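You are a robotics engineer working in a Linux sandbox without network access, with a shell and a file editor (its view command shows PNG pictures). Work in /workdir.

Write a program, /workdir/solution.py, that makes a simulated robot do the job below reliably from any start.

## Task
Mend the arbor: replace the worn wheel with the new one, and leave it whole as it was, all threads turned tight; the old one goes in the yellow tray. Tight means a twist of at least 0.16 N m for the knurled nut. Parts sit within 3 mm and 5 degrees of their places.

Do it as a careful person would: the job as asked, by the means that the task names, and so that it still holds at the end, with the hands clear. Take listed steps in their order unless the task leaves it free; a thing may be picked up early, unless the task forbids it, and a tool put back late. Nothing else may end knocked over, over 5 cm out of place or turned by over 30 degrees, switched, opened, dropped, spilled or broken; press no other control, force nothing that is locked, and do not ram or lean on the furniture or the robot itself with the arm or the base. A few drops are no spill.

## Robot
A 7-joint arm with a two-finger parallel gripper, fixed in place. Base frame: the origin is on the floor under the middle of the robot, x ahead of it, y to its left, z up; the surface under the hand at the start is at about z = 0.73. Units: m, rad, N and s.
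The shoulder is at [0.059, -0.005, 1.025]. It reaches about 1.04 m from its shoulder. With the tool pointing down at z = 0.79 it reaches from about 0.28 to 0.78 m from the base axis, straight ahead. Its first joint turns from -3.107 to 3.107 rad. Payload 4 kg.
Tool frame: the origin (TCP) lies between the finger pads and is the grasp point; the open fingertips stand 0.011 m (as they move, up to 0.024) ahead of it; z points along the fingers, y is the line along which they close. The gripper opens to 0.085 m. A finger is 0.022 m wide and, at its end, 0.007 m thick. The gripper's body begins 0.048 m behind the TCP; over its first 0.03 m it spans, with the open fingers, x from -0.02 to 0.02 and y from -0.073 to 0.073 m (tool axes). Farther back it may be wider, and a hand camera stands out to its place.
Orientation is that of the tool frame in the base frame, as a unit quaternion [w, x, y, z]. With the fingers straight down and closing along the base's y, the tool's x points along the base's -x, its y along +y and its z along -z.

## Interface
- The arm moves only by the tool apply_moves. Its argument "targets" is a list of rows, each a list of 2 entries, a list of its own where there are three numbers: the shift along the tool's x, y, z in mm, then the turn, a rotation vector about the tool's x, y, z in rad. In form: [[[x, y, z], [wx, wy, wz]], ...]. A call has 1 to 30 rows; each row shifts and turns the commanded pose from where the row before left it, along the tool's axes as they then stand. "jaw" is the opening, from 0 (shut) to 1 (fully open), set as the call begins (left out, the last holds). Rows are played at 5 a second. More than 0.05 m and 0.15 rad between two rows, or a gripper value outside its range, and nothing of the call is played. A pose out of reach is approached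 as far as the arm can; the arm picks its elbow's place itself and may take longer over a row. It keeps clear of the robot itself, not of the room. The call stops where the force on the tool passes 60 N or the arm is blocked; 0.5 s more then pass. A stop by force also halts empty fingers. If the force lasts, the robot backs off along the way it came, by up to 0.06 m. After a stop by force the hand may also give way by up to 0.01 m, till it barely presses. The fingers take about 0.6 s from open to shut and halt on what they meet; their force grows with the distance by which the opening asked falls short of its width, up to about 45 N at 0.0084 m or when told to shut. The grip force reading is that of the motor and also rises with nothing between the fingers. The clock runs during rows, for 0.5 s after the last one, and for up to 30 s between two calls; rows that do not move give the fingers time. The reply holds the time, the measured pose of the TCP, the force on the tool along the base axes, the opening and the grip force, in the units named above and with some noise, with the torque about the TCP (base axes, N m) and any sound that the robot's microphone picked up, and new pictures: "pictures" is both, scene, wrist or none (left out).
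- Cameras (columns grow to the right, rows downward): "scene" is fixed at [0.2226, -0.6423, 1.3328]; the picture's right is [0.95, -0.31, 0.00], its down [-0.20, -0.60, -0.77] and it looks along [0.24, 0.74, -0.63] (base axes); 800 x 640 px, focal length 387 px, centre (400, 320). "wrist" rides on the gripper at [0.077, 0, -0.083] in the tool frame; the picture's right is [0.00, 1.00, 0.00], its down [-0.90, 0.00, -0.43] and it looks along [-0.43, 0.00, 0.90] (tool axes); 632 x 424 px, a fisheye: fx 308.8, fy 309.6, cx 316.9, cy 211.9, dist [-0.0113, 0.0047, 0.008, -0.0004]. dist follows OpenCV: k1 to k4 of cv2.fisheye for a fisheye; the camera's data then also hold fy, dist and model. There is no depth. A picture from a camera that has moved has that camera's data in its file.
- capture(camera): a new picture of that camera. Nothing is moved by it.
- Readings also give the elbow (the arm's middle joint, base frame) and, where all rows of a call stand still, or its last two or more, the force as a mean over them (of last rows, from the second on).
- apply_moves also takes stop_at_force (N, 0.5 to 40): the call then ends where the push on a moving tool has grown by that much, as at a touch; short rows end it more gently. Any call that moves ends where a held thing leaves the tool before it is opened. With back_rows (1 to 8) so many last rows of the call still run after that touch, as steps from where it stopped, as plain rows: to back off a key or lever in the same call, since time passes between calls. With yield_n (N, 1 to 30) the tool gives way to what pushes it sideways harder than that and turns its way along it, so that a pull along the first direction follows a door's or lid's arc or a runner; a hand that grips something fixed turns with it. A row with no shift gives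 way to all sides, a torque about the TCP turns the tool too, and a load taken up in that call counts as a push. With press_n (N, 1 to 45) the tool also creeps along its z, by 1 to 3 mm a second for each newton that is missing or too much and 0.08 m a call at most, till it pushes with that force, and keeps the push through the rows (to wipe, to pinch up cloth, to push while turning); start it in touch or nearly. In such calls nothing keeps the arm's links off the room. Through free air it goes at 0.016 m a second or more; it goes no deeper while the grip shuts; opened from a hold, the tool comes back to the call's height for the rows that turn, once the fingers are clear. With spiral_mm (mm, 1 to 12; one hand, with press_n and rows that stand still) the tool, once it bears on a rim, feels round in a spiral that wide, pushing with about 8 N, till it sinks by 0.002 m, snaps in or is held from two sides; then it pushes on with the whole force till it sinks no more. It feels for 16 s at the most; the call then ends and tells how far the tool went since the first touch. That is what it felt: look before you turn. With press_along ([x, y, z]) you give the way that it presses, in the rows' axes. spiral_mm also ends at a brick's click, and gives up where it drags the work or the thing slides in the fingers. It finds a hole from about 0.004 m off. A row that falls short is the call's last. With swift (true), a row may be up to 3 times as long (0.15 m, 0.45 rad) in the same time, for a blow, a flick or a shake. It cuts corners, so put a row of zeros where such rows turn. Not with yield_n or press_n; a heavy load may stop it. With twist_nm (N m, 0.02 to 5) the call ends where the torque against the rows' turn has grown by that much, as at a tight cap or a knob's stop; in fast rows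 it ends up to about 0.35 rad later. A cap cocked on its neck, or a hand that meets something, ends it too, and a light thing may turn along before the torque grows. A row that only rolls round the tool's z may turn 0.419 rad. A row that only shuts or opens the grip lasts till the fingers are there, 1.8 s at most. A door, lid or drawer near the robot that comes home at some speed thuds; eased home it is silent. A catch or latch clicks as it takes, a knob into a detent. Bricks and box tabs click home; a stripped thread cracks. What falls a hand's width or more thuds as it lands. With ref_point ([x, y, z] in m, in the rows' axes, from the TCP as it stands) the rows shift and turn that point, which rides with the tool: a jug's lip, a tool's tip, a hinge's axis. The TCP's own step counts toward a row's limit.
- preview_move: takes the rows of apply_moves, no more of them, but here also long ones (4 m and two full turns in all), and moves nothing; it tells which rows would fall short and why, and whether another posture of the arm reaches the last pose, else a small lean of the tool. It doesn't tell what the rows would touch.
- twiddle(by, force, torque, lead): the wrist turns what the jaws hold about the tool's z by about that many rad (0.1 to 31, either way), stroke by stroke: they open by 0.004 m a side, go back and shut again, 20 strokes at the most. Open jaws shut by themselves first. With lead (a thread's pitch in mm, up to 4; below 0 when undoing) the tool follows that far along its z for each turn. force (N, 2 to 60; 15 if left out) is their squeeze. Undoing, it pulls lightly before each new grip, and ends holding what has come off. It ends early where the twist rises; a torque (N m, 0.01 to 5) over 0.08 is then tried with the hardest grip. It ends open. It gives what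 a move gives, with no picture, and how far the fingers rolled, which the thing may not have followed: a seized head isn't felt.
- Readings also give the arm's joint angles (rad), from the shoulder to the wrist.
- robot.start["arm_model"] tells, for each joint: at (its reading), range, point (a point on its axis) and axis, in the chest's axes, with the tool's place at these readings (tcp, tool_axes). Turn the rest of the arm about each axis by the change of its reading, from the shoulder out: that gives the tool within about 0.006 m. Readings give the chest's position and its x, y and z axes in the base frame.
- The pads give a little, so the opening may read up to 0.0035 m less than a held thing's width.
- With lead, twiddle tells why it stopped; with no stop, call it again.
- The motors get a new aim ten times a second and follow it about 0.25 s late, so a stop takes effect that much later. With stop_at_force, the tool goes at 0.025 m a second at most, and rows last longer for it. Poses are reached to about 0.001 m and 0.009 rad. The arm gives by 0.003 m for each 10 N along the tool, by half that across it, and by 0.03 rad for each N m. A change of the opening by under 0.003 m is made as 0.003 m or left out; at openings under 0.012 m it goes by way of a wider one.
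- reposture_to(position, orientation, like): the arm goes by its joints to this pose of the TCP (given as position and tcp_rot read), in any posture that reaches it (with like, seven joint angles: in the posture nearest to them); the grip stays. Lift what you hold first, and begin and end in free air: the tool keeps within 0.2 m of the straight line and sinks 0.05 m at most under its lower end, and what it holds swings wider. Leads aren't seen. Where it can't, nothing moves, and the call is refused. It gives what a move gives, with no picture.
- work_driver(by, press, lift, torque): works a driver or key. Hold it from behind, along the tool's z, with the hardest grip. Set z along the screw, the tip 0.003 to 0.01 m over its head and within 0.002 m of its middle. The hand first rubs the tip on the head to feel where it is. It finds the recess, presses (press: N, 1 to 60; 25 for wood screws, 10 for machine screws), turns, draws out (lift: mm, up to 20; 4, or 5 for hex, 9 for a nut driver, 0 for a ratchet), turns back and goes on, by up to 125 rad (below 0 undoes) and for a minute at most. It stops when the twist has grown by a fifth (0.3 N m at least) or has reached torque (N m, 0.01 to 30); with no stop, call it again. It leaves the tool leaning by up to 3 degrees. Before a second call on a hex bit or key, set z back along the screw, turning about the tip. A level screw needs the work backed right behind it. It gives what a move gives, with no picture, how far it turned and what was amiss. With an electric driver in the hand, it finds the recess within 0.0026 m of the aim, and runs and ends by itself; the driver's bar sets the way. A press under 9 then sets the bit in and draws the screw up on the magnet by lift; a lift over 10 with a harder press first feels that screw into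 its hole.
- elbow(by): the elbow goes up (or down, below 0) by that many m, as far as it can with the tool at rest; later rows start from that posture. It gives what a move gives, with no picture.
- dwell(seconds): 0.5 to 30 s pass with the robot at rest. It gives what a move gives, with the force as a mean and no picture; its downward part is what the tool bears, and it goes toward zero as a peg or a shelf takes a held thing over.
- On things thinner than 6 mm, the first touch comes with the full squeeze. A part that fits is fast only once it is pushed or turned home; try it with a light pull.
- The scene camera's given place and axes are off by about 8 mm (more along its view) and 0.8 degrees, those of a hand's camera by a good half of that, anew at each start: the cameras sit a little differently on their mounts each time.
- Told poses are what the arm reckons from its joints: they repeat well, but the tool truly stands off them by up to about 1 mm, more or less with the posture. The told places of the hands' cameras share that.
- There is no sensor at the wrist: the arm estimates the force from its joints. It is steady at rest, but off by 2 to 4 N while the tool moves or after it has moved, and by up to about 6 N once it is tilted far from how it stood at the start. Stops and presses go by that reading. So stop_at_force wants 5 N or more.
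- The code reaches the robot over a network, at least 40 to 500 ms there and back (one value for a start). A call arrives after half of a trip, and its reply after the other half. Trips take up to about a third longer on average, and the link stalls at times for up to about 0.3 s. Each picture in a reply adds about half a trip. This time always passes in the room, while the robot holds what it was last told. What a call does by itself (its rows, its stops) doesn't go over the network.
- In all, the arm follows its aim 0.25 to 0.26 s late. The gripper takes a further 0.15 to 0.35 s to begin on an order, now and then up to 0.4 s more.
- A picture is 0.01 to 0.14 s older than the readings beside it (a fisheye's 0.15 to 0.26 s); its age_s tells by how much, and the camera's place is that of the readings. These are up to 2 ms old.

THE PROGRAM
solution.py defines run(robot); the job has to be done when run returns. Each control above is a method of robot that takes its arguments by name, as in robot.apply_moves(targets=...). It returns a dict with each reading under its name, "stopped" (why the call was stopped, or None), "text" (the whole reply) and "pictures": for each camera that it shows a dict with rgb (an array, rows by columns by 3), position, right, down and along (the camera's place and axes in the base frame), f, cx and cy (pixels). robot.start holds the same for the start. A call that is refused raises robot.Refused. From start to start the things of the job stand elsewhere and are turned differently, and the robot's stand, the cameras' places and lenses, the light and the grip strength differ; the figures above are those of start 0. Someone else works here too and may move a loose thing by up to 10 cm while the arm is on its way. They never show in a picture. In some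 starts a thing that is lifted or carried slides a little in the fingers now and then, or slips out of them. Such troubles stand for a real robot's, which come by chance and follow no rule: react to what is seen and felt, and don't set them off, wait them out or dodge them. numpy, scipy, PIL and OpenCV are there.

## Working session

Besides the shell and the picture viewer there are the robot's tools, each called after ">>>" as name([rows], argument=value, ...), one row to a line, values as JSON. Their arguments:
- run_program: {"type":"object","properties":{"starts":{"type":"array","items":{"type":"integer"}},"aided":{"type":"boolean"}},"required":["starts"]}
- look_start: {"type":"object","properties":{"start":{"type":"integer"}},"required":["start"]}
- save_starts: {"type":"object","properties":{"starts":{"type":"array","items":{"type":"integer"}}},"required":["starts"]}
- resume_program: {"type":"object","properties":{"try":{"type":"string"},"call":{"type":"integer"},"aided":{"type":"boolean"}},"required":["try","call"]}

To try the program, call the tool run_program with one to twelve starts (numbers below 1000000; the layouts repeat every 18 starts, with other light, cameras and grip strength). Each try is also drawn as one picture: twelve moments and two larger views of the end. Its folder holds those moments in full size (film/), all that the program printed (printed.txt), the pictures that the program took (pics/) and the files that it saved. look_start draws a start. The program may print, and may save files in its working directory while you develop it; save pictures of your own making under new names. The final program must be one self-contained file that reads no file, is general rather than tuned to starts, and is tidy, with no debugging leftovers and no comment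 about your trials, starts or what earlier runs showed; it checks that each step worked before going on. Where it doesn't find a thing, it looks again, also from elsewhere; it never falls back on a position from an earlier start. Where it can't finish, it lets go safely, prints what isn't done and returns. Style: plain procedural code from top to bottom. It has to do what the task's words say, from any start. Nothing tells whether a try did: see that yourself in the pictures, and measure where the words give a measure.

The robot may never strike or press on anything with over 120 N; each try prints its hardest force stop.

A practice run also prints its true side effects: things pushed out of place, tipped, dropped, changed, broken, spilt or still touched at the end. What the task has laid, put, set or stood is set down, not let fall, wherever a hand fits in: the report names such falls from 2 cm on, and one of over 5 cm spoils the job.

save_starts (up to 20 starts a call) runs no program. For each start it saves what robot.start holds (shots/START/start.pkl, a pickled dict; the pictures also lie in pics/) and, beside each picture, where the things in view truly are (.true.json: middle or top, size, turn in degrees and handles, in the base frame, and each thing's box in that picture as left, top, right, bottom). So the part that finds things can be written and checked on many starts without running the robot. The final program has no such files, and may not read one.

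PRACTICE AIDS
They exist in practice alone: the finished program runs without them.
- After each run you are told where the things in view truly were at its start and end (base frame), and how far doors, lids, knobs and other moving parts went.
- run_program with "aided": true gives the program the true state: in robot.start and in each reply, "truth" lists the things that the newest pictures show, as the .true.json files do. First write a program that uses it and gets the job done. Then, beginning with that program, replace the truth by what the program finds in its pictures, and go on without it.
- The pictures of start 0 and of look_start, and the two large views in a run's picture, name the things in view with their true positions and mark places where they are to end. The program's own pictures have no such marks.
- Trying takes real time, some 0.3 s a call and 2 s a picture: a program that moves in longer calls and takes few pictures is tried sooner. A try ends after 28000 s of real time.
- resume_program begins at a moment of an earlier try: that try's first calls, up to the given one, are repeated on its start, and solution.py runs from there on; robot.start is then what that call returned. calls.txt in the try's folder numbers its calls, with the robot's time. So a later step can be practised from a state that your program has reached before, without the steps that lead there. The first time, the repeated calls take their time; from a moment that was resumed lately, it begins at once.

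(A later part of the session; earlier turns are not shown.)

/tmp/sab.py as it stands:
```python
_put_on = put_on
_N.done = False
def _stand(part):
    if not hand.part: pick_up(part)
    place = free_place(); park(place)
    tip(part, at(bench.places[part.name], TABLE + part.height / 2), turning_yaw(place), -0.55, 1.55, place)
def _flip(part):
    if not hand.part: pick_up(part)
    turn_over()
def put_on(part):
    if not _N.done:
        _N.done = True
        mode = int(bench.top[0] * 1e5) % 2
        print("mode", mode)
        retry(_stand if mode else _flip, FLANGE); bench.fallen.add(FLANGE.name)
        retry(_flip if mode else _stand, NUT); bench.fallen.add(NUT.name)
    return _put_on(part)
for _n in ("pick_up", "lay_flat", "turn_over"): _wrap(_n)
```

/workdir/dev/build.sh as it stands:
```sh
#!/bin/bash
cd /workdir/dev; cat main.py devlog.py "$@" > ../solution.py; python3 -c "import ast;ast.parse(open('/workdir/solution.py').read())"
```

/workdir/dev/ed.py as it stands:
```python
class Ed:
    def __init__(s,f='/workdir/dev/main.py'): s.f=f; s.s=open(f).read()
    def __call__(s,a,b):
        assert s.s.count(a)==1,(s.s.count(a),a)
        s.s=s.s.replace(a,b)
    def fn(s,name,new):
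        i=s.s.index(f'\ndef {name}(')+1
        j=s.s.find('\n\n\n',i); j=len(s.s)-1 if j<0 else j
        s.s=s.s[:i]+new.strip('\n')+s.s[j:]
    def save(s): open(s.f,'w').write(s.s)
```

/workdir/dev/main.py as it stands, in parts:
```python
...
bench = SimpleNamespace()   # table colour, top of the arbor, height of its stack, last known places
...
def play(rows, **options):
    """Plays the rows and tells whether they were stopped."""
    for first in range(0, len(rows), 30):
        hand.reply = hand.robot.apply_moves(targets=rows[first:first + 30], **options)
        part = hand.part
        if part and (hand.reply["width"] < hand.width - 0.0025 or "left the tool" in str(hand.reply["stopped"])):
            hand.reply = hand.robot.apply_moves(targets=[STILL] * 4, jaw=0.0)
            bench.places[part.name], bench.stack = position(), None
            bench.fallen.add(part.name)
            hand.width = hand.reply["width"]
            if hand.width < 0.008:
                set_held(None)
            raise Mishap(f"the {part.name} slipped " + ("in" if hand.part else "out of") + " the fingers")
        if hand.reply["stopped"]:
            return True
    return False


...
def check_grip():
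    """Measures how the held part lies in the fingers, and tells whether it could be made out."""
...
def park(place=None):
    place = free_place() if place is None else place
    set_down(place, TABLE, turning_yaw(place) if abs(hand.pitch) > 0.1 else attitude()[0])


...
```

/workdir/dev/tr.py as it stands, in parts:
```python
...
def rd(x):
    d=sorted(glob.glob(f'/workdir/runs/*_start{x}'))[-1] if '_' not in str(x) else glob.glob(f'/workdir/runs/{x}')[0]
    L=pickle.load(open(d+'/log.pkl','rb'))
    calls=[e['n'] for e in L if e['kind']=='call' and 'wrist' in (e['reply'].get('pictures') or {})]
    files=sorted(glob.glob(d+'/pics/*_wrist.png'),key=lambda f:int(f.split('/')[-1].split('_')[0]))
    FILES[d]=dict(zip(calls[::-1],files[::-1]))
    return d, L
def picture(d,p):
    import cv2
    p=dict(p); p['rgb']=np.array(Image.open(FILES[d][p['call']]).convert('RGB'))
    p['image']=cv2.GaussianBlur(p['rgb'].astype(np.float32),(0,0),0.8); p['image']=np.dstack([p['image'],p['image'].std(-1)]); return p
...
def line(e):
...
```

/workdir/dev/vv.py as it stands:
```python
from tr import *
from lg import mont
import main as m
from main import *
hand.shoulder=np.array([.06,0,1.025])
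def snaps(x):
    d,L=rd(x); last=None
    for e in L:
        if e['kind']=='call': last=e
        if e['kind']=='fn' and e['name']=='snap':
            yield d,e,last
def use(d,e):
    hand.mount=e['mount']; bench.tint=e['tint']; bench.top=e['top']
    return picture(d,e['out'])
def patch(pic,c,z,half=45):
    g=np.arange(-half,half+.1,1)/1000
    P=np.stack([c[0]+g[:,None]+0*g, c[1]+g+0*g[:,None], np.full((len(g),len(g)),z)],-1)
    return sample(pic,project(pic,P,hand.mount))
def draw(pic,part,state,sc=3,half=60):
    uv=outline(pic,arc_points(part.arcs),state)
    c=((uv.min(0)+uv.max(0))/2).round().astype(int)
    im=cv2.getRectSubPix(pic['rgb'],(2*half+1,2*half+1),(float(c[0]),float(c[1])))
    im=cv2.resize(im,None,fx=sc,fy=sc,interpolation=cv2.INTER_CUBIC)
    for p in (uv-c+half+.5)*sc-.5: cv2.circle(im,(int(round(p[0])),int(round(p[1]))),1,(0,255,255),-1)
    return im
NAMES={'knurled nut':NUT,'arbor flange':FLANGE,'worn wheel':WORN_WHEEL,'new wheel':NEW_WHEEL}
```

```bash
cd /workdir/dev; for a in "1008 172 191" "1012 124 139" "1021 343 361" "1013 380 404"; do set -- $a; echo == $1; python3 tr.py 022_start$1 $2 $3 | grep -v "look>travel\|rise>go\|look>set_op\|fit \|spot_part" | sed 's/new wh\[[^]]*\]\/[0-9]* //; s/worn w.*//' | cut -c1-200; done
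```

```text
== 1008
172 SNAP run>put_on>turn_over>free_place>look>snap arbor [0.393, 0.096, 0.746]/90 knurle[0.347, 0.012, 0.882]/0 
173 364s run>put_on>turn_over>park>set_down>travel>go x3  p[0.4107, 0.0137, 0.9026] F[2.0, -1.0, -1.0] Tz-0.08 w0.0276 
174 365s run>put_on>turn_over>park>set_down>travel>go x4  p[0.4094, 0.014, 0.8016] F[1.0, 0.0, -2.0] Tz0.03 w0.0276 
175 369s run>put_on>turn_over>park>set_down>lower>go x20 {'stop_at_force': 7} p[0.4102, 0.0142, 0.7578] F[0.0, -1.0, -1.0] Tz-0.02 w0.0276 stopped in row 16: the force on the tool changed by as much a
176 371s on>turn_over>park>set_down>release>set_opening x1 {'jaw': 0.459} p[0.4101, 0.0142, 0.7578] F[0.0, -1.0, -1.0] Tz-0.02 w0.0387 
   set_down None
178 376s run>put_on>turn_over>tip>travel>go x13  p[0.4175, -0.0201, 0.9002] F[0.0, -1.0, -1.0] Tz-0.24 w0.0387 
179 378s run>put_on>turn_over>tip>travel>go x4  p[0.4165, -0.02, 0.807] F[-0.0, 1.0, -2.0] Tz-0.24 w0.0387 
180 378s run>put_on>turn_over>tip>close_in>set_opening x1 {'jaw': 0.471} p[0.4167, -0.0202, 0.8074] F[-0.0, 1.0, -2.0] Tz-0.24 w0.0387 
181 380s run>put_on>turn_over>tip>close_in>go x2  p[0.4162, -0.0146, 0.7979] F[-1.0, -0.0, -2.0] Tz-0.28 w0.0387 
182 383s run>put_on>turn_over>tip>close_in>go x13 {'stop_at_force': 7} p[0.4114, 0.0075, 0.7608] F[-0.0, 0.0, 0.0] Tz-0.13 w0.0387 
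183 384s put_on>turn_over>tip>close_in>grip>set_opening x1 {'jaw': 0.0} p[0.4115, 0.0078, 0.7599] F[-0.0, 0.0, 0.0] Tz-0.15 w0.0 
184 386s put_on>turn_over>tip>close_in>grip>set_opening x1 {'jaw': 0.494} p[0.4115, 0.0078, 0.7599] F[-0.0, 0.0, 0.0] Tz-0.15 w0.0418 
   !! tip: the fingers did not close on the nut
   !! turn_over: the fingers did not close on the nut
188 SNAP run>put_on>pick_up>search>look>snap arbor [0.393, 0.096, 0.746]/90 knurle[0.387, -0.042, 0.737]/0 
190 SNAP run>put_on>pick_up>search>look>snap arbor [0.393, 0.096, 0.746]/90 knurle[0.387, -0.042, 0.737]/0 
   plan_grip [array([ 0.38880697, -0.0417889 ,  0.7608778 ]), np.float64(-0.1267903682480625), np.float64(-1.5407439555097887e-33)]
191 398s run>put_on>pick_up>travel>go x3  p[0.3897, -0.0415, 0.9008] F[-0.0, -1.0, -1.0] Tz-0.41 w0.0853 
== 1012
125 SNAP run>stow_worn_wheel>search>look>snap arbor [0.525, -0.184, 0.736]/0 knurle[0.525, -0.101, 0.737]/0 
   tray_outline [array([ 0.70188606, -0.35854924]), np.float64(-0.0554986792205967), np.True_]
   tray_outline [array([ 0.70188606, -0.35854924]), np.float64(-0.0554986792205967), np.True_]
   stow_worn_wheel None
127 SNAP run>put_on>pick_up>search>look>snap arbor [0.525, -0.184, 0.736]/0 knurle[0.525, -0.101, 0.737]/0 
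   plan_grip [array([ 0.52592736, -0.1827476 ,  0.7588576 ]), np.float64(-0.3737115137398341), np.float64(3.0814879110195774e-33)]
128 289s run>put_on>pick_up>travel>go x3  p[0.526, -0.1824, 0.9002] F[0.0, 0.0, 1.0] Tz0.05 w0.0848 
129 291s run>put_on>pick_up>travel>go x4  p[0.5258, -0.1836, 0.8146] F[0.0, -0.0, -0.0] Tz0.4 w0.0848 
130 SNAP run>put_on>pick_up>snap arbor [0.525, -0.184, 0.736]/0 knurle[0.525, -0.101, 0.737]/0 
   plan_grip [array([ 0.52574241, -0.18307742,  0.75467142]), np.float64(-0.37445988788660856), np.float64(0.0)]
131 293s run>put_on>pick_up>close_in>set_opening x1 {'jaw': 0.541} p[0.5259, -0.1836, 0.8145] F[-1.0, 0.0, -1.0] Tz0.36 w0.046 
132 294s run>put_on>pick_up>close_in>go x2  p[0.5257, -0.1828, 0.799] F[1.0, -0.0, 0.0] Tz0.23 w0.046 
133 297s run>put_on>pick_up>close_in>go x13 {'stop_at_force': 7} p[0.5254, -0.1829, 0.7548] F[1.0, -0.0, 1.0] Tz0.14 w0.046 
134 300s run>put_on>pick_up>close_in>grip>set_opening x1 {'jaw': 0.0} p[0.5256, -0.183, 0.7551] F[1.0, -0.0, 1.0] Tz0.13 w0.0 
135 301s run>put_on>pick_up>close_in>grip>set_opening x1 {'jaw': 0.565} p[0.5255, -0.1831, 0.7551] F[1.0, 0.0, 1.0] Tz0.14 w0.048 
   !! pick_up: the fingers did not close on the flange
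139 SNAP run>put_on>pick_up>search>look>snap arbor [0.502, -0.261, 0.736]/0 knurle[0.525, -0.101, 0.737]/0 
== 1021
   set_down None
   tip None
   lay_flat None
346 SNAP run>put_on>put_on>pick_up>search>look>snap arbor [0.74, 0.005, 0.844]/0 knurle[0.611, -0.061, 0.737]/180 
   plan_grip [array([ 0.61050492, -0.06064557,  0.76132684]), np.float64(-0.10972110863033913), np.float64(-7.703719777548943e-34)]
347 684s run>put_on>put_on>pick_up>travel>go x3  p[0.6102, -0.06, 0.8999] F[-1.0, 1.0, 2.0] Tz0.01 w0.0851 
348 686s run>put_on>put_on>pick_up>travel>go x4  p[0.6107, -0.0613, 0.816] F[-1.0, 0.0, 1.0] Tz-0.05 w0.0851 
349 SNAP run>put_on>put_on>pick_up>snap arbor [0.74, 0.005, 0.844]/0 knurle[0.611, -0.061, 0.737]/180 
   plan_grip [array([ 0.61012076, -0.06098302,  0.75868719]), np.float64(-0.11040311565424131), np.float64(0.0)]
350 688s run>put_on>put_on>pick_up>close_in>set_opening x1 {'jaw': 0.471} p[0.6109, -0.0614, 0.8165] F[-1.0, 0.0, 1.0] Tz-0.07 w0.0405 
351 689s run>put_on>put_on>pick_up>close_in>go x2  p[0.6097, -0.0607, 0.8035] F[-1.0, 1.0, 0.0] Tz0.03 w0.0405 
352 692s run>put_on>put_on>pick_up>close_in>go x13 {'stop_at_force': 7} p[0.6092, -0.0613, 0.7592] F[-1.0, 1.0, 1.0] Tz0.12 w0.0405 
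353 693s ut_on>put_on>pick_up>close_in>grip>set_opening x1 {'jaw': 0.0} p[0.6093, -0.0613, 0.7594] F[-1.0, 2.0, 0.0] Tz0.04 w0.0 
354 695s ut_on>put_on>pick_up>close_in>grip>set_opening x1 {'jaw': 0.494} p[0.6093, -0.0613, 0.7594] F[-1.0, 2.0, 0.0] Tz0.04 w0.0416 
   !! pick_up: the fingers did not close on the nut
   !! put_on: the fingers did not close on the nut
   stack_height 0.8497
358 SNAP run>put_on>put_on>pick_up>search>look>snap arbor [0.74, 0.005, 0.844]/0 knurle[0.622, -0.001, 0.737]/180 
360 SNAP run>put_on>put_on>pick_up>search>look>snap arbor [0.74, 0.005, 0.844]/0 knurle[0.622, -0.001, 0.737]/180 
   plan_grip [array([ 0.62202065, -0.00126138,  0.76213171]), np.float64(-0.5422443666279865), np.float64(0.0)]
361 705s run>put_on>put_on>pick_up>travel>go x6  p[0.622, -0.0013, 0.9] F[-1.0, 1.0, 1.0] Tz0.0 w0.0851 
== 1013
380 705s slide_on>turn_over>tip>park>set_down>travel>go x4  p[0.495, 0.0661, 0.7952] F[-2.0, -1.0, 0.0] Tz0.21 w0.0281 
381 709s >slide_on>turn_over>tip>park>set_down>lower>go x21 {'stop_at_force': 7} p[0.4954, 0.0656, 0.7522] F[-1.0, -2.0, 2.0] Tz0.18 w0.0281 stopped in row 18: the force on the tool changed by as much
382 711s >slide_on>turn_over>tip>park>set_down>lower>go x6 {'stop_at_force': 7} p[0.4952, 0.0656, 0.7521] F[-1.0, -3.0, 1.0] Tz0.23 w0.0281 stopped in row 3: the force on the tool changed by as much a
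383 712s urn_over>tip>park>set_down>release>set_opening x1 {'jaw': 0.459} p[0.4953, 0.0656, 0.7521] F[-0.0, -4.0, 1.0] Tz0.23 w0.0392 
   set_down None
   tip None
385 716s put_on>put_on>slide_on>turn_over>tip>travel>go x9  p[0.5076, 0.0469, 0.9008] F[0.0, -2.0, 2.0] Tz0.09 w0.0392 
386 717s put_on>put_on>slide_on>turn_over>tip>travel>go x4  p[0.5079, 0.0471, 0.8178] F[-0.0, -1.0, 0.0] Tz0.01 w0.0392 
387 718s on>slide_on>turn_over>tip>close_in>set_opening x1 {'jaw': 0.471} p[0.5079, 0.0471, 0.8183] F[-0.0, -1.0, 0.0] Tz0.04 w0.0392 
388 719s t_on>put_on>slide_on>turn_over>tip>close_in>go x2  p[0.5079, 0.0474, 0.809] F[-1.0, -2.0, -0.0] Tz0.0 w0.0392 
389 722s t_on>put_on>slide_on>turn_over>tip>close_in>go x13 {'stop_at_force': 7} p[0.5074, 0.0478, 0.7795] F[-2.0, -1.0, 1.0] Tz0.01 w0.0392 stopped in row 10: the force on the tool changed by as much
390 723s t_on>put_on>slide_on>turn_over>tip>close_in>go x5 {'stop_at_force': 7} p[0.5082, 0.0473, 0.7794] F[-2.0, -1.0, 2.0] Tz0.04 w0.0392 stopped in row 2: the force on the tool changed by as much a
391 724s t_on>put_on>slide_on>turn_over>tip>close_in>go x2  p[0.5078, 0.0467, 0.809] F[-2.0, -0.0, 0.0] Tz0.04 w0.0392 
   !! tip: the fingers do not get round the nut
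   !! turn_over: the fingers do not get round the nut
   !! put_on: the fingers do not get round the nut
393 727s >put_on>is_on_spindle>stack_height>set_opening x1 {'jaw': 0.212} p[0.5071, 0.0478, 0.9004] F[-1.0, -2.0, 1.0] Tz0.04 w0.018 
394 729s on>put_on>is_on_spindle>stack_height>travel>go x6  p[0.668, 0.0637, 0.9004] F[-0.0, -4.0, 2.0] Tz0.1 w0.018 
395 732s _on>put_on>is_on_spindle>stack_height>lower>go x21 {'stop_at_force': 7} p[0.6669, 0.0634, 0.8739] F[-0.0, -1.0, 2.0] Tz0.17 w0.018 stopped in row 12: the force on the tool changed by as much 
396 733s _on>put_on>is_on_spindle>stack_height>lower>go x13 {'stop_at_force': 7} p[0.667, 0.0636, 0.8739] F[0.0, -1.0, 1.0] Tz0.14 w0.018 stopped in row 3: the force on the tool changed by as much as 
397 734s un>put_on>put_on>is_on_spindle>stack_height>go x2  p[0.6674, 0.0636, 0.877] F[-0.0, -2.0, 0.0] Tz0.1 w0.018 
   stack_height 0.8497
401 SNAP run>put_on>put_on>pick_up>search>look>snap arbor [0.667, 0.064, 0.844]/0 knurle[0.491, 0.036, 0.744]/90 
403 SNAP run>put_on>put_on>pick_up>search>look>snap arbor [0.667, 0.064, 0.844]/0 knurle[0.491, 0.036, 0.744]/90 
```

```bash
cd /workdir/dev; ./build.sh /tmp/sab.py
```

```text
(no output)
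```

>>> run_program(starts=[1021,1022,1023,1044,1008,1009], aided=true)

```text
start 1021: the program ran to its end; ended at 1144 s after 655 calls; force stops 0; side effects: none; picture: runs/024_start1021/film.png
truly, at the start (base frame, m): arbor middle [0.74, 0.005, 0.796], turned -47.0 degrees; new wheel middle [0.66, 0.232, 0.747], turned -159.0 degrees; arbor flange middle [0.74, 0.005, 0.844], turned -47.0 degrees; knurled nut middle [0.74, 0.005, 0.857], turned -47.0 degrees; worn wheel middle [0.74, 0.005, 0.83], turned -47.0 degrees; tray top [0.753, -0.187, 0.734], turned -123.0 degrees
truly, at the end (base frame, m): arbor middle [0.74, 0.005, 0.796], turned -47.0 degrees; new wheel middle [0.74, 0.005, 0.83], turned -69.0 degrees; arbor flange middle [0.74, 0.005, 0.844], turned 70.0 degrees; knurled nut middle [0.586, 0.009, 0.744], turned 33.0 degrees; worn wheel middle [0.752, -0.187, 0.742], turned -80.0 degrees; tray top [0.753, -0.187, 0.734], turned -123.0 degrees; yellow tray middle [0.753, -0.187, 0.745], turned -123.0 degrees
mode 1
Trying again: the fingers do not get round the nut.
Trying again: the nut is nowhere to be seen.
Trying again: the nut is nowhere to be seen.
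Trying again: the nut is nowhere to be seen.
Trying again: the nut is nowhere to be seen.
Trying again: the nut is nowhere to be seen.
Trying again: the nut is nowhere to be seen.
Trying again: the nut is nowhere to be seen.
Trying again: the flange lay upside down.
Trying again: the nut is nowhere to be seen.
Trying again: the nut is nowhere to be seen.
Trying again: the nut is nowhere to be seen.
Trying again: the nut is nowhere to be seen.
Trying again: the nut is nowhere to be seen.
Trying again: the nut is nowhere to be seen.
Trying again: the nut is nowhere to be seen.
Stopped: the nut is nowhere to be seen. Not done: put the nut on, tighten the nut, check the tray.

start 1022: the program ran to its end; ended at 1012 s after 527 calls; force stops 0; side effects: none; picture: runs/024_start1022/film.png
truly, at the start (base frame, m): arbor middle [0.543, -0.043, 0.796], turned -94.0 degrees; new wheel middle [0.524, 0.208, 0.747], turned 133.0 degrees; arbor flange middle [0.543, -0.043, 0.844], turned -94.0 degrees; knurled nut middle [0.543, -0.043, 0.857], turned -94.0 degrees; worn wheel middle [0.543, -0.043, 0.83], turned -94.0 degrees; tray top [0.624, -0.217, 0.734], turned -68.0 degrees; wheel board middle [0.563, 0.184, 0.74], turned -99.0 degrees; yellow tray middle [0.624, -0.217, 0.745], turned -68.0 degrees
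truly, at the end (base frame, m): arbor middle [0.543, -0.043, 0.796], turned -94.0 degrees; new wheel middle [0.543, -0.043, 0.83], turned -167.0 degrees; arbor flange middle [0.543, -0.043, 0.844], turned 9.0 degrees; knurled nut middle [0.543, -0.043, 0.857], turned 38.0 degrees; worn wheel middle [0.624, -0.215, 0.742], turned -68.0 degrees; tray top [0.624, -0.217, 0.734], turned -68.0 degrees; yellow tray middle [0.624, -0.217, 0.745], turned -68.0 degrees
mode 1
Trying again: the flange slipped out of the fingers.
Trying again: the flange slipped out of the fingers.
Trying again: the nut slipped out of the fingers.
Trying again: the nut's thread has not caught.
Done: the new wheel is on, the nut is tight and the worn wheel is in the tray.

start 1023: the program ran to its end; ended at 886 s after 455 calls; force stops 0; side effects: none; picture: runs/024_start1023/film.png
truly, at the start (base frame, m): arbor middle [0.651, -0.043, 0.796], turned -119.0 degrees; new wheel middle [0.517, 0.224, 0.747], turned -57.0 degrees; arbor flange middle [0.651, -0.043, 0.844], turned -119.0 degrees; knurled nut middle [0.651, -0.043, 0.857], turned -119.0 degrees; worn wheel middle [0.651, -0.043, 0.83], turned -119.0 degrees; tray top [0.53, -0.293, 0.734], turned -64.0 degrees; wheel board middle [0.557, 0.201, 0.74], turned -123.0 degrees; black plug middle [0.606, 0.429, 0.737], turned 90.0 degrees
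truly, at the end (base frame, m): arbor middle [0.651, -0.043, 0.796], turned -119.0 degrees; new wheel middle [0.65, -0.043, 0.83], turned 2.0 degrees; arbor flange middle [0.65, -0.043, 0.844], turned -21.0 degrees; knurled nut middle [0.651, -0.043, 0.857], turned -50.0 degrees; worn wheel middle [0.531, -0.295, 0.742], turned -8.0 degrees; tray top [0.531, -0.293, 0.734], turned -64.0 degrees; yellow tray middle [0.531, -0.293, 0.745], turned -64.0 degrees
Trying again: the worn wheel slipped out of the fingers.
mode 0
Trying again: the flange lay upside down.
Done: the new wheel is on, the nut is tight and the worn wheel is in the tray.

start 1044: the program ran to its end; ended at 915 s after 479 calls; force stops 0; side effects: none; picture: runs/024_start1044/film.png
truly, at the start (base frame, m): arbor middle [0.569, 0.021, 0.796], turned -80.0 degrees; new wheel middle [0.49, 0.233, 0.747], turned -4.0 degrees; arbor flange middle [0.569, 0.021, 0.844], turned -80.0 degrees; knurled nut middle [0.569, 0.021, 0.857], turned -80.0 degrees; worn wheel middle [0.569, 0.021, 0.83], turned -80.0 degrees; tray top [0.51, -0.231, 0.734], turned -98.0 degrees; wheel board middle [0.53, 0.241, 0.74], turned -110.0 degrees; yellow tray middle [0.51, -0.231, 0.745], turned -98.0 degrees; end stop middle [0.775, 0.005, 0.752], turned -103.0 degrees
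truly, at the end (base frame, m): arbor middle [0.569, 0.021, 0.796], turned -80.0 degrees; new wheel middle [0.569, 0.021, 0.83], turned 90.0 degrees; arbor flange middle [0.569, 0.021, 0.844], turned 10.0 degrees; knurled nut middle [0.569, 0.021, 0.857], turned -6.0 degrees; worn wheel middle [0.511, -0.232, 0.742], turned -90.0 degrees; tray top [0.51, -0.231, 0.734], turned -98.0 degrees; yellow tray middle [0.51, -0.231, 0.745], turned -98.0 degrees
mode 1
Trying again: the fingers did not close on the nut.
Trying again: the nut's thread has not caught.
Done: the new wheel is on, the nut is tight and the worn wheel is in the tray.

start 1008: the program ran to its end; ended at 947 s after 473 calls; force stops 0; side effects: none; picture: runs/024_start1008/film.png
truly, at the start (base frame, m): arbor middle [0.569, 0.021, 0.796], turned -80.0 degrees; new wheel middle [0.49, 0.233, 0.747], turned -4.0 degrees; arbor flange middle [0.569, 0.021, 0.844], turned -80.0 degrees; knurled nut middle [0.569, 0.021, 0.857], turned -80.0 degrees; worn wheel middle [0.569, 0.021, 0.83], turned -80.0 degrees; tray top [0.51, -0.231, 0.734], turned -98.0 degrees; wheel board middle [0.53, 0.241, 0.74], turned -110.0 degrees; black plug middle [0.605, 0.479, 0.737], turned 90.0 degrees; black plug middle [0.605, 0.515, 0.737], turned 90.0 degrees; red plug middle [0.605, 0.536, 0.737], turned 90.0 degrees
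truly, at the end (base frame, m): arbor middle [0.569, 0.021, 0.796], turned -80.0 degrees; new wheel middle [0.569, 0.021, 0.83], turned 54.0 degrees; arbor flange middle [0.569, 0.021, 0.844], turned 14.0 degrees; knurled nut middle [0.569, 0.021, 0.857], turned 53.0 degrees; worn wheel middle [0.51, -0.231, 0.742], turned -91.0 degrees; tray top [0.51, -0.231, 0.734], turned -98.0 degrees; yellow tray middle [0.51, -0.231, 0.745], turned -98.0 degrees
mode 1
Trying again: the new wheel is not where it was seen.
Trying again: the nut's thread has not caught.
Done: the new wheel is on, the nut is tight and the worn wheel is in the tray.

start 1009: the program ran to its end; ended at 1168 s after 593 calls; force stops 0; side effects: none; picture: runs/024_start1009/film.png
truly, at the start (base frame, m): arbor middle [0.754, -0.11, 0.796], turned -150.0 degrees; new wheel middle [0.68, 0.043, 0.747], turned 128.0 degrees; arbor flange middle [0.754, -0.11, 0.844], turned -150.0 degrees; knurled nut middle [0.754, -0.11, 0.857], turned -150.0 degrees; worn wheel middle [0.754, -0.11, 0.83], turned -150.0 degrees; tray top [0.709, -0.343, 0.734], turned -90.0 degrees; wheel board middle [0.71, 0.157, 0.74], turned -66.0 degrees
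truly, at the end (base frame, m): arbor middle [0.754, -0.11, 0.796], turned -150.0 degrees; new wheel middle [0.754, -0.11, 0.83], turned -155.0 degrees; arbor flange middle [0.754, -0.11, 0.844], turned -166.0 degrees; knurled nut middle [0.754, -0.11, 0.857], turned -25.0 degrees; worn wheel middle [0.709, -0.341, 0.742], turned -140.0 degrees; tray top [0.71, -0.343, 0.734], turned -90.0 degrees; yellow tray middle [0.71, -0.343, 0.745], turned -90.0 degrees
mode 1
Trying again: the flange slipped out of the fingers.
Trying again: the flange slipped out of the fingers.
Trying again: the flange lay upside down.
Trying again: the nut slipped out of the fingers.
Trying again: the nut slipped out of the fingers.
Trying again: the nut's thread has not caught.
Done: the new wheel is on, the nut is tight and the worn wheel is in the tray.
```

```bash
cd /workdir/dev; python3 - <<'E'
from tr import *
d,L=rd('024_start1021')
n=[e['n'] for e in L if e['kind']=='mishap'][0]
for e in L:
    if n-16<=e['n']<=n+6 and line(e): print(line(e)[:220])
print(sum(e['kind']=='fn' and e['name']=='standing_outline' for e in L))
for r in ('024_start1021','024_start1022','024_start1023','024_start1044','024_start1008','024_start1009'):
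    d,L=rd(r); C=[e for e in L if e['kind']=='call']
    print(r,[e['n'] for e in C if e['name']=='reposture_to'],[e['n'] for e in C if 'out of reach' in e['reply'].get('text','')])
E
python3 t9.py 024 | cut -c1-700
```

```text
177 380s run>put_on>turn_over>tip>travel>go x4  p[0.5954, -0.0262, 0.8067] F[-0.0, 1.0, 1.0] Tz0.13 w0.0392 
178 381s run>put_on>turn_over>tip>close_in>set_opening x1 {'jaw': 0.471} p[0.5955, -0.0261, 0.8072] F[-0.0, 1.0, 2.0] Tz0.1 w0.0392 
179 382s run>put_on>turn_over>tip>close_in>go x2  p[0.5936, -0.0217, 0.7988] F[-1.0, 0.0, 0.0] Tz0.09 w0.0392 
180 385s run>put_on>turn_over>tip>close_in>go x13 {'stop_at_force': 7} p[0.5826, -0.0008, 0.7595] F[1.0, -1.0, 1.0] Tz0.16 w0.0392 
181 386s put_on>turn_over>tip>close_in>grip>set_opening x1 {'jaw': 0.0} p[0.5827, -0.0007, 0.7596] F[0.0, 1.0, 1.0] Tz0.08 w0.0275 
182 388s ut_on>turn_over>tip>close_in>carry>set_opening x1 {'jaw': 0.276} p[0.5827, -0.0007, 0.7596] F[0.0, 2.0, 1.0] Tz0.08 w0.0275 
183 391s run>put_on>turn_over>tip>park>set_down>go x13  p[0.5689, 0.024, 0.7958] F[-1.0, 1.0, 1.0] Tz0.13 w0.0275 
184 396s un>put_on>turn_over>tip>park>set_down>lower>go x21 {'stop_at_force': 7} p[0.5686, 0.0233, 0.7519] F[0.0, 1.0, 1.0] Tz-0.02 w0.0275 stopped in row 18: the force on the tool changed by as much as was ask
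185 397s urn_over>tip>park>set_down>release>set_opening x1 {'jaw': 0.459} p[0.5686, 0.0233, 0.752] F[0.0, 1.0, 0.0] Tz-0.01 w0.0392 
186 399s run>put_on>turn_over>tip>park>set_down>rise>go x6  p[0.5696, 0.0234, 0.9003] F[-1.0, 1.0, 2.0] Tz-0.03 w0.0392 
   set_down None
   tip None
187 401s run>put_on>turn_over>tip>travel>go x9  p[0.5786, 0.0041, 0.9006] F[-1.0, 2.0, 1.0] Tz0.13 w0.0392 
188 403s run>put_on>turn_over>tip>travel>go x4  p[0.5788, 0.0031, 0.818] F[-1.0, 2.0, 1.0] Tz0.06 w0.0392 
189 404s run>put_on>turn_over>tip>close_in>set_opening x1 {'jaw': 0.471} p[0.5787, 0.0033, 0.8183] F[-1.0, 2.0, 1.0] Tz0.07 w0.0392 
190 405s run>put_on>turn_over>tip>close_in>go x2  p[0.5793, 0.004, 0.809] F[-0.0, 2.0, 0.0] Tz0.14 w0.0392 
191 408s run>put_on>turn_over>tip>close_in>go x13 {'stop_at_force': 7} p[0.5802, 0.0045, 0.779] F[-0.0, 1.0, 2.0] Tz-0.05 w0.0392 stopped in row 11: the force on the tool changed by as much as was ask
192 409s run>put_on>turn_over>tip>close_in>go x5 {'stop_at_force': 7} p[0.5814, 0.0047, 0.779] F[-1.0, 2.0, 4.0] Tz-0.05 w0.0392 stopped in row 3: the force on the tool changed by as much as was aske
193 410s run>put_on>turn_over>tip>close_in>go x2  p[0.5769, 0.0031, 0.8084] F[-2.0, 1.0, 2.0] Tz0.0 w0.0392 
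   !! tip: the fingers do not get round the nut
   !! turn_over: the fingers do not get round the nut
194 412s run>put_on>pick_up>search>look>rise>go x4  p[0.5771, 0.0031, 0.9006] F[-1.0, 1.0, 0.0] Tz-0.02 w0.0392 
195 413s run>put_on>pick_up>search>look>set_opening x1 {'jaw': 1.0} p[0.5768, 0.0029, 0.9001] F[-2.0, 1.0, 1.0] Tz-0.08 w0.0851 
196 416s run>put_on>pick_up>search>look>travel>go x10  p[0.5347, 0.0043, 0.931] F[-2.0, 1.0, 1.0] Tz-0.05 w0.0851 
197 SNAP run>put_on>pick_up>search>look>snap new wh[0.66, 0.232, 0.747]/0 arbor [0.589, -0.078, 0.746]/90 knurle[0.584, 0.007, 0.744]/90 worn w[0.752, -0.187, 0.742]/0
   fit nut n1 [0.5834, 0.0065, 0.7517, -0.0039, -0.0081] q0.72
   spot_part None
198 418s run>put_on>pick_up>search>look>travel>go x4  p[0.535, 0.0025, 1.0303] F[-2.0, 2.0, -0.0] Tz-0.09 w0.0851 
199 SNAP run>put_on>pick_up>search>look>snap new wh[0.66, 0.232, 0.747]/0 arbor [0.589, -0.078, 0.746]/90 knurle[0.584, 0.007, 0.744]/90 worn w[0.752, -0.187, 0.742]/0
   fit nut n1 [0.5823, 0.0132, 0.7478, 0.002, 0.0015] q0.44
   spot_part None
2
024_start1021 [1] []
024_start1022 [1] []
024_start1023 [1] []
024_start1044 [1, 270] []
024_start1008 [1, 238] []
024_start1009 [1] []
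start1008 tilts [0, 0, 0, 0] Tz [0.06, 0.43, 0.29] [203 the new wheel is not where it was seen] [350 the nut's thread has not caught]
start1009 tilts [0, 0, 0, 0] Tz [0.01, 0.58, 0.41] [153 the flange slipped out of the fingers] at[0.555, -0.24, 0.801] retry>put_on>retry>pick_up ->arbor flange[0.556, -0.238, 0.736]/0 [343 the flange lay upside down] [409 the nut slipped out of the fingers] at[0.59, -0.062, 0.798] retry>put_on>put_on>slide_on>turn_over>tip>park>set_down ->knurled nut[0.596, -0.171, 0.737]/0 [431 the nut slipped out of the fingers] at[0.598, -0.171, 0.804] retry>put_on>put_on>pick_up ->knurled nut[0.624, -0.107, 0.737]/180 [492 the nut's thread has not caught]
start1021 tilts [90, 0, 0, 0] Tz [] [193 the fingers do not get round the nut] [217 the nut is nowhere to be seen] [239 the nut is nowhere to be seen] [259 the nut is nowhere to be seen] [281 the nut is nowhere to be seen] [303 the nut is nowhere to be seen] [325 the nut is nowhere to be seen] [347 the nut is nowhere to be seen] [452 the flange lay upside down] [499 the nut is nowhere to be seen] [521 the nut is nowhere to be seen] [543 the nut is nowhere to be seen] [565 the nut is nowhere to be seen] [587 the nut is nowhere to be seen] [609 the nut is nowhere to be seen] [631 the nut is nowhere to be seen] [653 the nut is nowhere to be seen]
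start1022 tilts [0, 0, 0, 0] Tz [-0.15, 0.42, 0.13] [153 the flange slipped out of the fingers] at[0.417, 0.161, 0.795] retry>put_on>retry>tip>park>set_down ->arbor flange[0.43, 0.216, 0.736]/0 [311 the flange slipped out of the fingers] at[0.423, -0.106, 0.8] retry>put_on>put_on>pick_up ->arbor flange[0.422, -0.104, 0.736]/0 [358 the nut slipped out of the fingers] at[0.417, 0.069, 0.904] retry>put_on>put_on>slide_on>travel>rise ->knurled nut[0.431, 0.192, 0.737]/180 [418 the nut's thread has not caught]
start1023 tilts [0, 0, 0, 0] Tz [0.16, -0.19, 0.41] [112 the worn wheel slipped out of the finger] at[0.559, -0.159, 0.917] retry>take_off>lay_in_tray>search>look>travel ->worn wheel[0.586, -0.127, 0.738]/0 [285 the flange lay upside down]
start1044 tilts [0, 0, 0, 0] Tz [0.12, 0.34, 0.18] [190 the fingers did not close on the nut] [381 the nut's thread has not caught]
```

```bash
cd /workdir/dev; python3 - <<'E'
from ed import Ed
r=Ed()
r('''        bench.blocked.append(yaw)
''','''        bench.blocked.append(yaw)
        bench.fallen.add(part.name)
''')
r('''    if not check_grip():
        park()
''','''    if not check_grip():
        bench.fallen.add(part.name)
        park()
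''')
r('''bench = SimpleNamespace()   # table colour, top of the arbor, height of its stack, last known places''',
  '''bench = SimpleNamespace()   # table colour, top of the arbor, height of its stack, last known places, upset parts''')
r.s=r.s.replace('bench.fallen','bench.upset')
r.save()
E
sed -i 's/bench.fallen/bench.upset/g' resume.py /tmp/sab.py; awk 'length>120{print FILENAME": "FNR": "length}' main.py; python3 -m pyflakes main.py 2>&1 | head; cp main.py ../solution.py
```

```text
main.py: 39: 122
main.py: 287: 122
main.py: 343: 121
python3.13: No module named pyflakes
```

```bash
cd /workdir/dev; python3 - <<'E'
from ed import Ed
r=Ed()
r('''SURVEY = [(0.62, 0.0), (0.62, 0.26), (0.62, -0.26), (0.45, -0.26), (0.45, 0.0), (0.45, 0.26), (0.74, 0.15), (0.74, -0.15)]''',
'''SURVEY = [(0.62, 0.0), (0.62, 0.26), (0.62, -0.26), (0.45, -0.26), (0.45, 0.0), (0.45, 0.26),
          (0.74, 0.15), (0.74, -0.15)]''')
r('''    return cv2.remap(picture["image"], pixels.astype(np.float32), None, cv2.INTER_LINEAR, borderMode=cv2.BORDER_REPLICATE)''',
'''    return cv2.remap(picture["image"], pixels.astype(np.float32), None, cv2.INTER_LINEAR,
                     borderMode=cv2.BORDER_REPLICATE)''')
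r('''    count, labels, stats, _ = cv2.connectedComponentsWithStats(cv2.morphologyEx(mask, cv2.MORPH_OPEN, np.ones((11, 11))))''',
'''    solid = cv2.morphologyEx(mask, cv2.MORPH_OPEN, np.ones((11, 11)))
    count, labels, stats, _ = cv2.connectedComponentsWithStats(solid)''')
r.save()
E
awk 'length>120{print FILENAME": "FNR": "length}' main.py; cp main.py ../solution.py; python3 -c "import main"
```

```text
(no output)
```

>>> run_program(starts=[3006,3007,3008,3009,3010,3011,3012,3013,3014,3015,3016,3017])

```text
start 3006: the program ran to its end; ended at 570 s after 295 calls; force stops 0; side effects: none; picture: runs/025_start3006/film.png
truly, at the start (base frame, m): arbor middle [0.569, 0.021, 0.796], turned -80.0 degrees; new wheel middle [0.49, 0.233, 0.747], turned -4.0 degrees; arbor flange middle [0.569, 0.021, 0.844], turned -80.0 degrees; knurled nut middle [0.569, 0.021, 0.857], turned -80.0 degrees; worn wheel middle [0.569, 0.021, 0.83], turned -80.0 degrees; tray top [0.51, -0.231, 0.734], turned -98.0 degrees; yellow tray middle [0.51, -0.231, 0.745], turned -98.0 degrees
truly, at the end (base frame, m): arbor middle [0.569, 0.021, 0.796], turned -80.0 degrees; new wheel middle [0.569, 0.021, 0.83], turned 91.0 degrees; arbor flange middle [0.569, 0.021, 0.844], turned 21.0 degrees; knurled nut middle [0.569, 0.021, 0.857], turned -76.0 degrees; worn wheel middle [0.511, -0.23, 0.742], turned -90.0 degrees; tray top [0.51, -0.232, 0.734], turned -98.0 degrees; yellow tray middle [0.51, -0.232, 0.745], turned -98.0 degrees
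Done: the new wheel is on, the nut is tight and the worn wheel is in the tray.

start 3007: the program ran to its end; ended at 622 s after 300 calls; force stops 0; side effects: none; picture: runs/025_start3007/film.png
truly, at the start (base frame, m): arbor middle [0.754, -0.11, 0.796], turned -150.0 degrees; new wheel middle [0.68, 0.043, 0.747], turned 128.0 degrees; arbor flange middle [0.754, -0.11, 0.844], turned -150.0 degrees; knurled nut middle [0.754, -0.11, 0.857], turned -150.0 degrees; worn wheel middle [0.754, -0.11, 0.83], turned -150.0 degrees; tray top [0.709, -0.343, 0.734], turned -90.0 degrees
truly, at the end (base frame, m): arbor middle [0.754, -0.11, 0.796], turned -150.0 degrees; new wheel middle [0.754, -0.11, 0.83], turned -155.0 degrees; arbor flange middle [0.754, -0.11, 0.844], turned -53.0 degrees; knurled nut middle [0.754, -0.11, 0.857], turned -36.0 degrees; worn wheel middle [0.71, -0.342, 0.742], turned 25.0 degrees; tray top [0.711, -0.343, 0.734], turned -90.0 degrees; yellow tray middle [0.711, -0.343, 0.745], turned -90.0 degrees
Trying again: the worn wheel slipped out of the fingers.
Done: the new wheel is on, the nut is tight and the worn wheel is in the tray.

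start 3008: the program ran to its end; ended at 626 s after 290 calls; force stops 0; side effects: none; picture: runs/025_start3008/film.png
truly, at the start (base frame, m): arbor middle [0.699, -0.155, 0.796], turned -115.0 degrees; new wheel middle [0.526, 0.139, 0.747], turned -26.0 degrees; arbor flange middle [0.699, -0.155, 0.844], turned -115.0 degrees; knurled nut middle [0.699, -0.155, 0.857], turned -115.0 degrees; worn wheel middle [0.699, -0.155, 0.83], turned -115.0 degrees; tray top [0.584, -0.398, 0.734], turned -71.0 degrees; yellow tray middle [0.584, -0.398, 0.745], turned -71.0 degrees
truly, at the end (base frame, m): arbor middle [0.699, -0.155, 0.796], turned -115.0 degrees; new wheel middle [0.7, -0.155, 0.83], turned 32.0 degrees; arbor flange middle [0.7, -0.155, 0.844], turned 0.0 degrees; knurled nut middle [0.699, -0.155, 0.857], turned 16.0 degrees; worn wheel middle [0.584, -0.398, 0.742], turned -84.0 degrees; tray top [0.584, -0.398, 0.734], turned -71.0 degrees; yellow tray middle [0.584, -0.398, 0.745], turned -71.0 degrees
Trying again: the flange slipped out of the fingers.
Done: the new wheel is on, the nut is tight and the worn wheel is in the tray.

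start 3009: the program ran to its end; ended at 575 s after 292 calls; force stops 0; side effects: none; picture: runs/025_start3009/film.png
truly, at the start (base frame, m): arbor middle [0.63, 0.034, 0.796], turned -57.0 degrees; new wheel middle [0.576, 0.208, 0.747], turned -44.0 degrees; arbor flange middle [0.63, 0.034, 0.844], turned -57.0 degrees; knurled nut middle [0.63, 0.034, 0.857], turned -57.0 degrees; worn wheel middle [0.63, 0.034, 0.83], turned -57.0 degrees; tray top [0.498, -0.195, 0.734], turned -85.0 degrees; wheel board middle [0.534, 0.234, 0.74], turned -88.0 degrees
truly, at the end (base frame, m): arbor middle [0.63, 0.034, 0.796], turned -57.0 degrees; new wheel middle [0.629, 0.034, 0.83], turned 11.0 degrees; arbor flange middle [0.63, 0.034, 0.844], turned 47.0 degrees; knurled nut middle [0.63, 0.034, 0.857], turned 65.0 degrees; worn wheel middle [0.498, -0.195, 0.742], turned -55.0 degrees; tray top [0.499, -0.195, 0.734], turned -85.0 degrees; yellow tray middle [0.499, -0.195, 0.745], turned -85.0 degrees
Trying again: the fingers did not close on the nut.
Done: the new wheel is on, the nut is tight and the worn wheel is in the tray.

start 3010: the program ran to its end; ended at 592 s after 272 calls; force stops 0; side effects: none; picture: runs/025_start3010/film.png
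truly, at the start (base frame, m): arbor middle [0.675, -0.137, 0.796], turned -61.0 degrees; new wheel middle [0.778, 0.06, 0.746], turned -127.0 degrees; arbor flange middle [0.675, -0.137, 0.844], turned -61.0 degrees; knurled nut middle [0.675, -0.137, 0.857], turned -61.0 degrees; worn wheel middle [0.675, -0.137, 0.83], turned -61.0 degrees; tray top [0.7, -0.359, 0.734], turned -93.0 degrees; wheel board middle [0.695, 0.073, 0.74], turned -82.0 degrees
truly, at the end (base frame, m): arbor middle [0.675, -0.137, 0.796], turned -61.0 degrees; new wheel middle [0.675, -0.137, 0.83], turned -91.0 degrees; arbor flange middle [0.675, -0.137, 0.844], turned 19.0 degrees; knurled nut middle [0.675, -0.137, 0.857], turned 52.0 degrees; worn wheel middle [0.701, -0.359, 0.742], turned -51.0 degrees; tray top [0.7, -0.359, 0.734], turned -93.0 degrees; yellow tray middle [0.7, -0.359, 0.745], turned -93.0 degrees
Done: the new wheel is on, the nut is tight and the worn wheel is in the tray.

start 3011: the program ran to its end; ended at 656 s after 344 calls; force stops 0; side effects: none; picture: runs/025_start3011/film.png
truly, at the start (base frame, m): arbor middle [0.666, 0.065, 0.796], turned -104.0 degrees; new wheel middle [0.55, 0.191, 0.747], turned -97.0 degrees; arbor flange middle [0.666, 0.065, 0.844], turned -104.0 degrees; knurled nut middle [0.666, 0.065, 0.857], turned -104.0 degrees; worn wheel middle [0.666, 0.065, 0.83], turned -104.0 degrees; tray top [0.62, -0.144, 0.734], turned -103.0 degrees
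truly, at the end (base frame, m): arbor middle [0.666, 0.065, 0.796], turned -104.0 degrees; new wheel middle [0.667, 0.065, 0.83], turned -22.0 degrees; arbor flange middle [0.667, 0.065, 0.844], turned 2.0 degrees; knurled nut middle [0.666, 0.065, 0.857], turned 22.0 degrees; worn wheel middle [0.622, -0.143, 0.742], turned -123.0 degrees; tray top [0.621, -0.144, 0.734], turned -103.0 degrees; yellow tray middle [0.621, -0.144, 0.745], turned -103.0 degrees
Trying again: the fingers did not close on the flange.
Trying again: the nut slipped out of the fingers.
Trying again: the nut slipped out of the fingers.
Done: the new wheel is on, the nut is tight and the worn wheel is in the tray.

start 3012: the program ran to its end; ended at 639 s after 282 calls; force stops 0; side effects: none; picture: runs/025_start3012/film.png
truly, at the start (base frame, m): arbor middle [0.672, -0.092, 0.796], turned -136.0 degrees; new wheel middle [0.745, 0.061, 0.747], turned 90.0 degrees; arbor flange middle [0.672, -0.092, 0.844], turned -136.0 degrees; knurled nut middle [0.672, -0.092, 0.857], turned -136.0 degrees; worn wheel middle [0.672, -0.092, 0.83], turned -136.0 degrees; tray top [0.659, -0.346, 0.734], turned -74.0 degrees
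truly, at the end (base frame, m): arbor middle [0.672, -0.092, 0.796], turned -136.0 degrees; new wheel middle [0.672, -0.092, 0.83], turned 166.0 degrees; arbor flange middle [0.672, -0.092, 0.844], turned -38.0 degrees; knurled nut middle [0.672, -0.092, 0.857], turned -47.0 degrees; worn wheel middle [0.658, -0.347, 0.742], turned -112.0 degrees; tray top [0.66, -0.347, 0.734], turned -74.0 degrees; yellow tray middle [0.66, -0.347, 0.745], turned -74.0 degrees
Trying again: the fingers did not close on the nut.
Done: the new wheel is on, the nut is tight and the worn wheel is in the tray.

start 3013: the program ran to its end; ended at 610 s after 291 calls; force stops 0; side effects: none; picture: runs/025_start3013/film.png
truly, at the start (base frame, m): arbor middle [0.633, -0.15, 0.796], turned -95.0 degrees; new wheel middle [0.588, 0.052, 0.747], turned -20.0 degrees; arbor flange middle [0.633, -0.15, 0.844], turned -95.0 degrees; knurled nut middle [0.633, -0.15, 0.857], turned -95.0 degrees; worn wheel middle [0.633, -0.15, 0.83], turned -95.0 degrees; tray top [0.546, -0.33, 0.734], turned -91.0 degrees; yellow tray middle [0.546, -0.33, 0.745], turned -91.0 degrees
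truly, at the end (base frame, m): arbor middle [0.633, -0.15, 0.796], turned -95.0 degrees; new wheel middle [0.633, -0.15, 0.83], turned 52.0 degrees; arbor flange middle [0.633, -0.15, 0.844], turned -17.0 degrees; knurled nut middle [0.633, -0.15, 0.857], turned -90.0 degrees; worn wheel middle [0.548, -0.33, 0.742], turned -75.0 degrees; tray top [0.547, -0.331, 0.734], turned -91.0 degrees; yellow tray middle [0.547, -0.331, 0.745], turned -91.0 degrees
Trying again: the fingers did not close on the flange.
Done: the new wheel is on, the nut is tight and the worn wheel is in the tray.

start 3014: the program ran to its end; ended at 534 s after 277 calls; force stops 0; side effects: none; picture: runs/025_start3014/film.png
truly, at the start (base frame, m): arbor middle [0.541, -0.136, 0.796], turned -77.0 degrees; new wheel middle [0.492, 0.004, 0.747], turned 6.0 degrees; arbor flange middle [0.541, -0.136, 0.844], turned -77.0 degrees; knurled nut middle [0.541, -0.136, 0.857], turned -77.0 degrees; worn wheel middle [0.541, -0.136, 0.83], turned -77.0 degrees; tray top [0.547, -0.339, 0.734], turned -90.0 degrees; wheel board middle [0.492, 0.098, 0.74], turned -76.0 degrees; yellow tray middle [0.547, -0.339, 0.745], turned -90.0 degrees; end stop middle [0.775, -0.145, 0.752], turned -103.0 degrees
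truly, at the end (base frame, m): arbor middle [0.541, -0.136, 0.796], turned -77.0 degrees; new wheel middle [0.541, -0.136, 0.83], turned 62.0 degrees; arbor flange middle [0.541, -0.136, 0.844], turned 27.0 degrees; knurled nut middle [0.541, -0.136, 0.857], turned 48.0 degrees; worn wheel middle [0.547, -0.34, 0.742], turned -60.0 degrees; tray top [0.548, -0.34, 0.734], turned -90.0 degrees; yellow tray middle [0.548, -0.34, 0.745], turned -90.0 degrees; end stop middle [0.775, -0.145, 0.752], turned -103.0 degrees
Done: the new wheel is on, the nut is tight and the worn wheel is in the tray.

start 3015: the program ran to its end; ended at 672 s after 327 calls; force stops 0; side effects: none; picture: runs/025_start3015/film.png
truly, at the start (base frame, m): arbor middle [0.765, -0.058, 0.796], turned -43.0 degrees; new wheel middle [0.7, 0.226, 0.747], turned 178.0 degrees; arbor flange middle [0.765, -0.058, 0.844], turned -43.0 degrees; knurled nut middle [0.765, -0.058, 0.857], turned -43.0 degrees; worn wheel middle [0.765, -0.058, 0.83], turned -43.0 degrees; tray top [0.676, -0.287, 0.734], turned -72.0 degrees; yellow tray middle [0.676, -0.287, 0.745], turned -72.0 degrees
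truly, at the end (base frame, m): arbor middle [0.765, -0.058, 0.796], turned -43.0 degrees; new wheel middle [0.765, -0.058, 0.83], turned -111.0 degrees; arbor flange middle [0.765, -0.058, 0.844], turned 44.0 degrees; knurled nut middle [0.765, -0.058, 0.857], turned -171.0 degrees; worn wheel middle [0.677, -0.287, 0.742], turned -25.0 degrees; tray top [0.676, -0.287, 0.734], turned -72.0 degrees; yellow tray middle [0.676, -0.287, 0.745], turned -72.0 degrees
Trying again: the nut slipped out of the fingers.
Trying again: the nut's thread has not caught.
Done: the new wheel is on, the nut is tight and the worn wheel is in the tray.

start 3016: the program ran to its end; ended at 558 s after 275 calls; force stops 0; side effects: none; picture: runs/025_start3016/film.png
truly, at the start (base frame, m): arbor middle [0.729, 0.103, 0.796], turned -88.0 degrees; new wheel middle [0.528, 0.225, 0.747], turned -116.0 degrees; arbor flange middle [0.729, 0.103, 0.844], turned -88.0 degrees; knurled nut middle [0.729, 0.103, 0.857], turned -88.0 degrees; worn wheel middle [0.729, 0.103, 0.83], turned -88.0 degrees; tray top [0.623, -0.146, 0.734], turned -123.0 degrees; wheel board middle [0.595, 0.285, 0.74], turned -90.0 degrees
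truly, at the end (base frame, m): arbor middle [0.729, 0.103, 0.796], turned -88.0 degrees; new wheel middle [0.729, 0.103, 0.83], turned -43.0 degrees; arbor flange middle [0.729, 0.103, 0.844], turned 10.0 degrees; knurled nut middle [0.729, 0.103, 0.857], turned 43.0 degrees; worn wheel middle [0.624, -0.146, 0.742], turned -129.0 degrees; tray top [0.623, -0.146, 0.734], turned -123.0 degrees; yellow tray middle [0.623, -0.146, 0.745], turned -123.0 degrees
Done: the new wheel is on, the nut is tight and the worn wheel is in the tray.

start 3017: the program ran to its end; ended at 533 s after 271 calls; force stops 0; side effects: none; picture: runs/025_start3017/film.png
truly, at the start (base frame, m): arbor middle [0.545, -0.018, 0.796], turned -31.0 degrees; new wheel middle [0.537, 0.206, 0.747], turned -143.0 degrees; arbor flange middle [0.545, -0.018, 0.844], turned -31.0 degrees; knurled nut middle [0.545, -0.018, 0.857], turned -31.0 degrees; worn wheel middle [0.545, -0.018, 0.83], turned -31.0 degrees; tray top [0.622, -0.252, 0.734], turned -93.0 degrees; wheel board middle [0.58, 0.213, 0.74], turned -72.0 degrees
truly, at the end (base frame, m): arbor middle [0.544, -0.018, 0.796], turned -31.0 degrees; new wheel middle [0.544, -0.018, 0.83], turned -82.0 degrees; arbor flange middle [0.544, -0.018, 0.844], turned 71.0 degrees; knurled nut middle [0.544, -0.018, 0.857], turned 81.0 degrees; worn wheel middle [0.623, -0.252, 0.742], turned -31.0 degrees; tray top [0.622, -0.252, 0.734], turned -93.0 degrees; yellow tray middle [0.622, -0.252, 0.745], turned -93.0 degrees; end stop middle [0.825, -0.045, 0.752], turned -103.0 degrees
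Done: the new wheel is on, the nut is tight and the worn wheel is in the tray.
```

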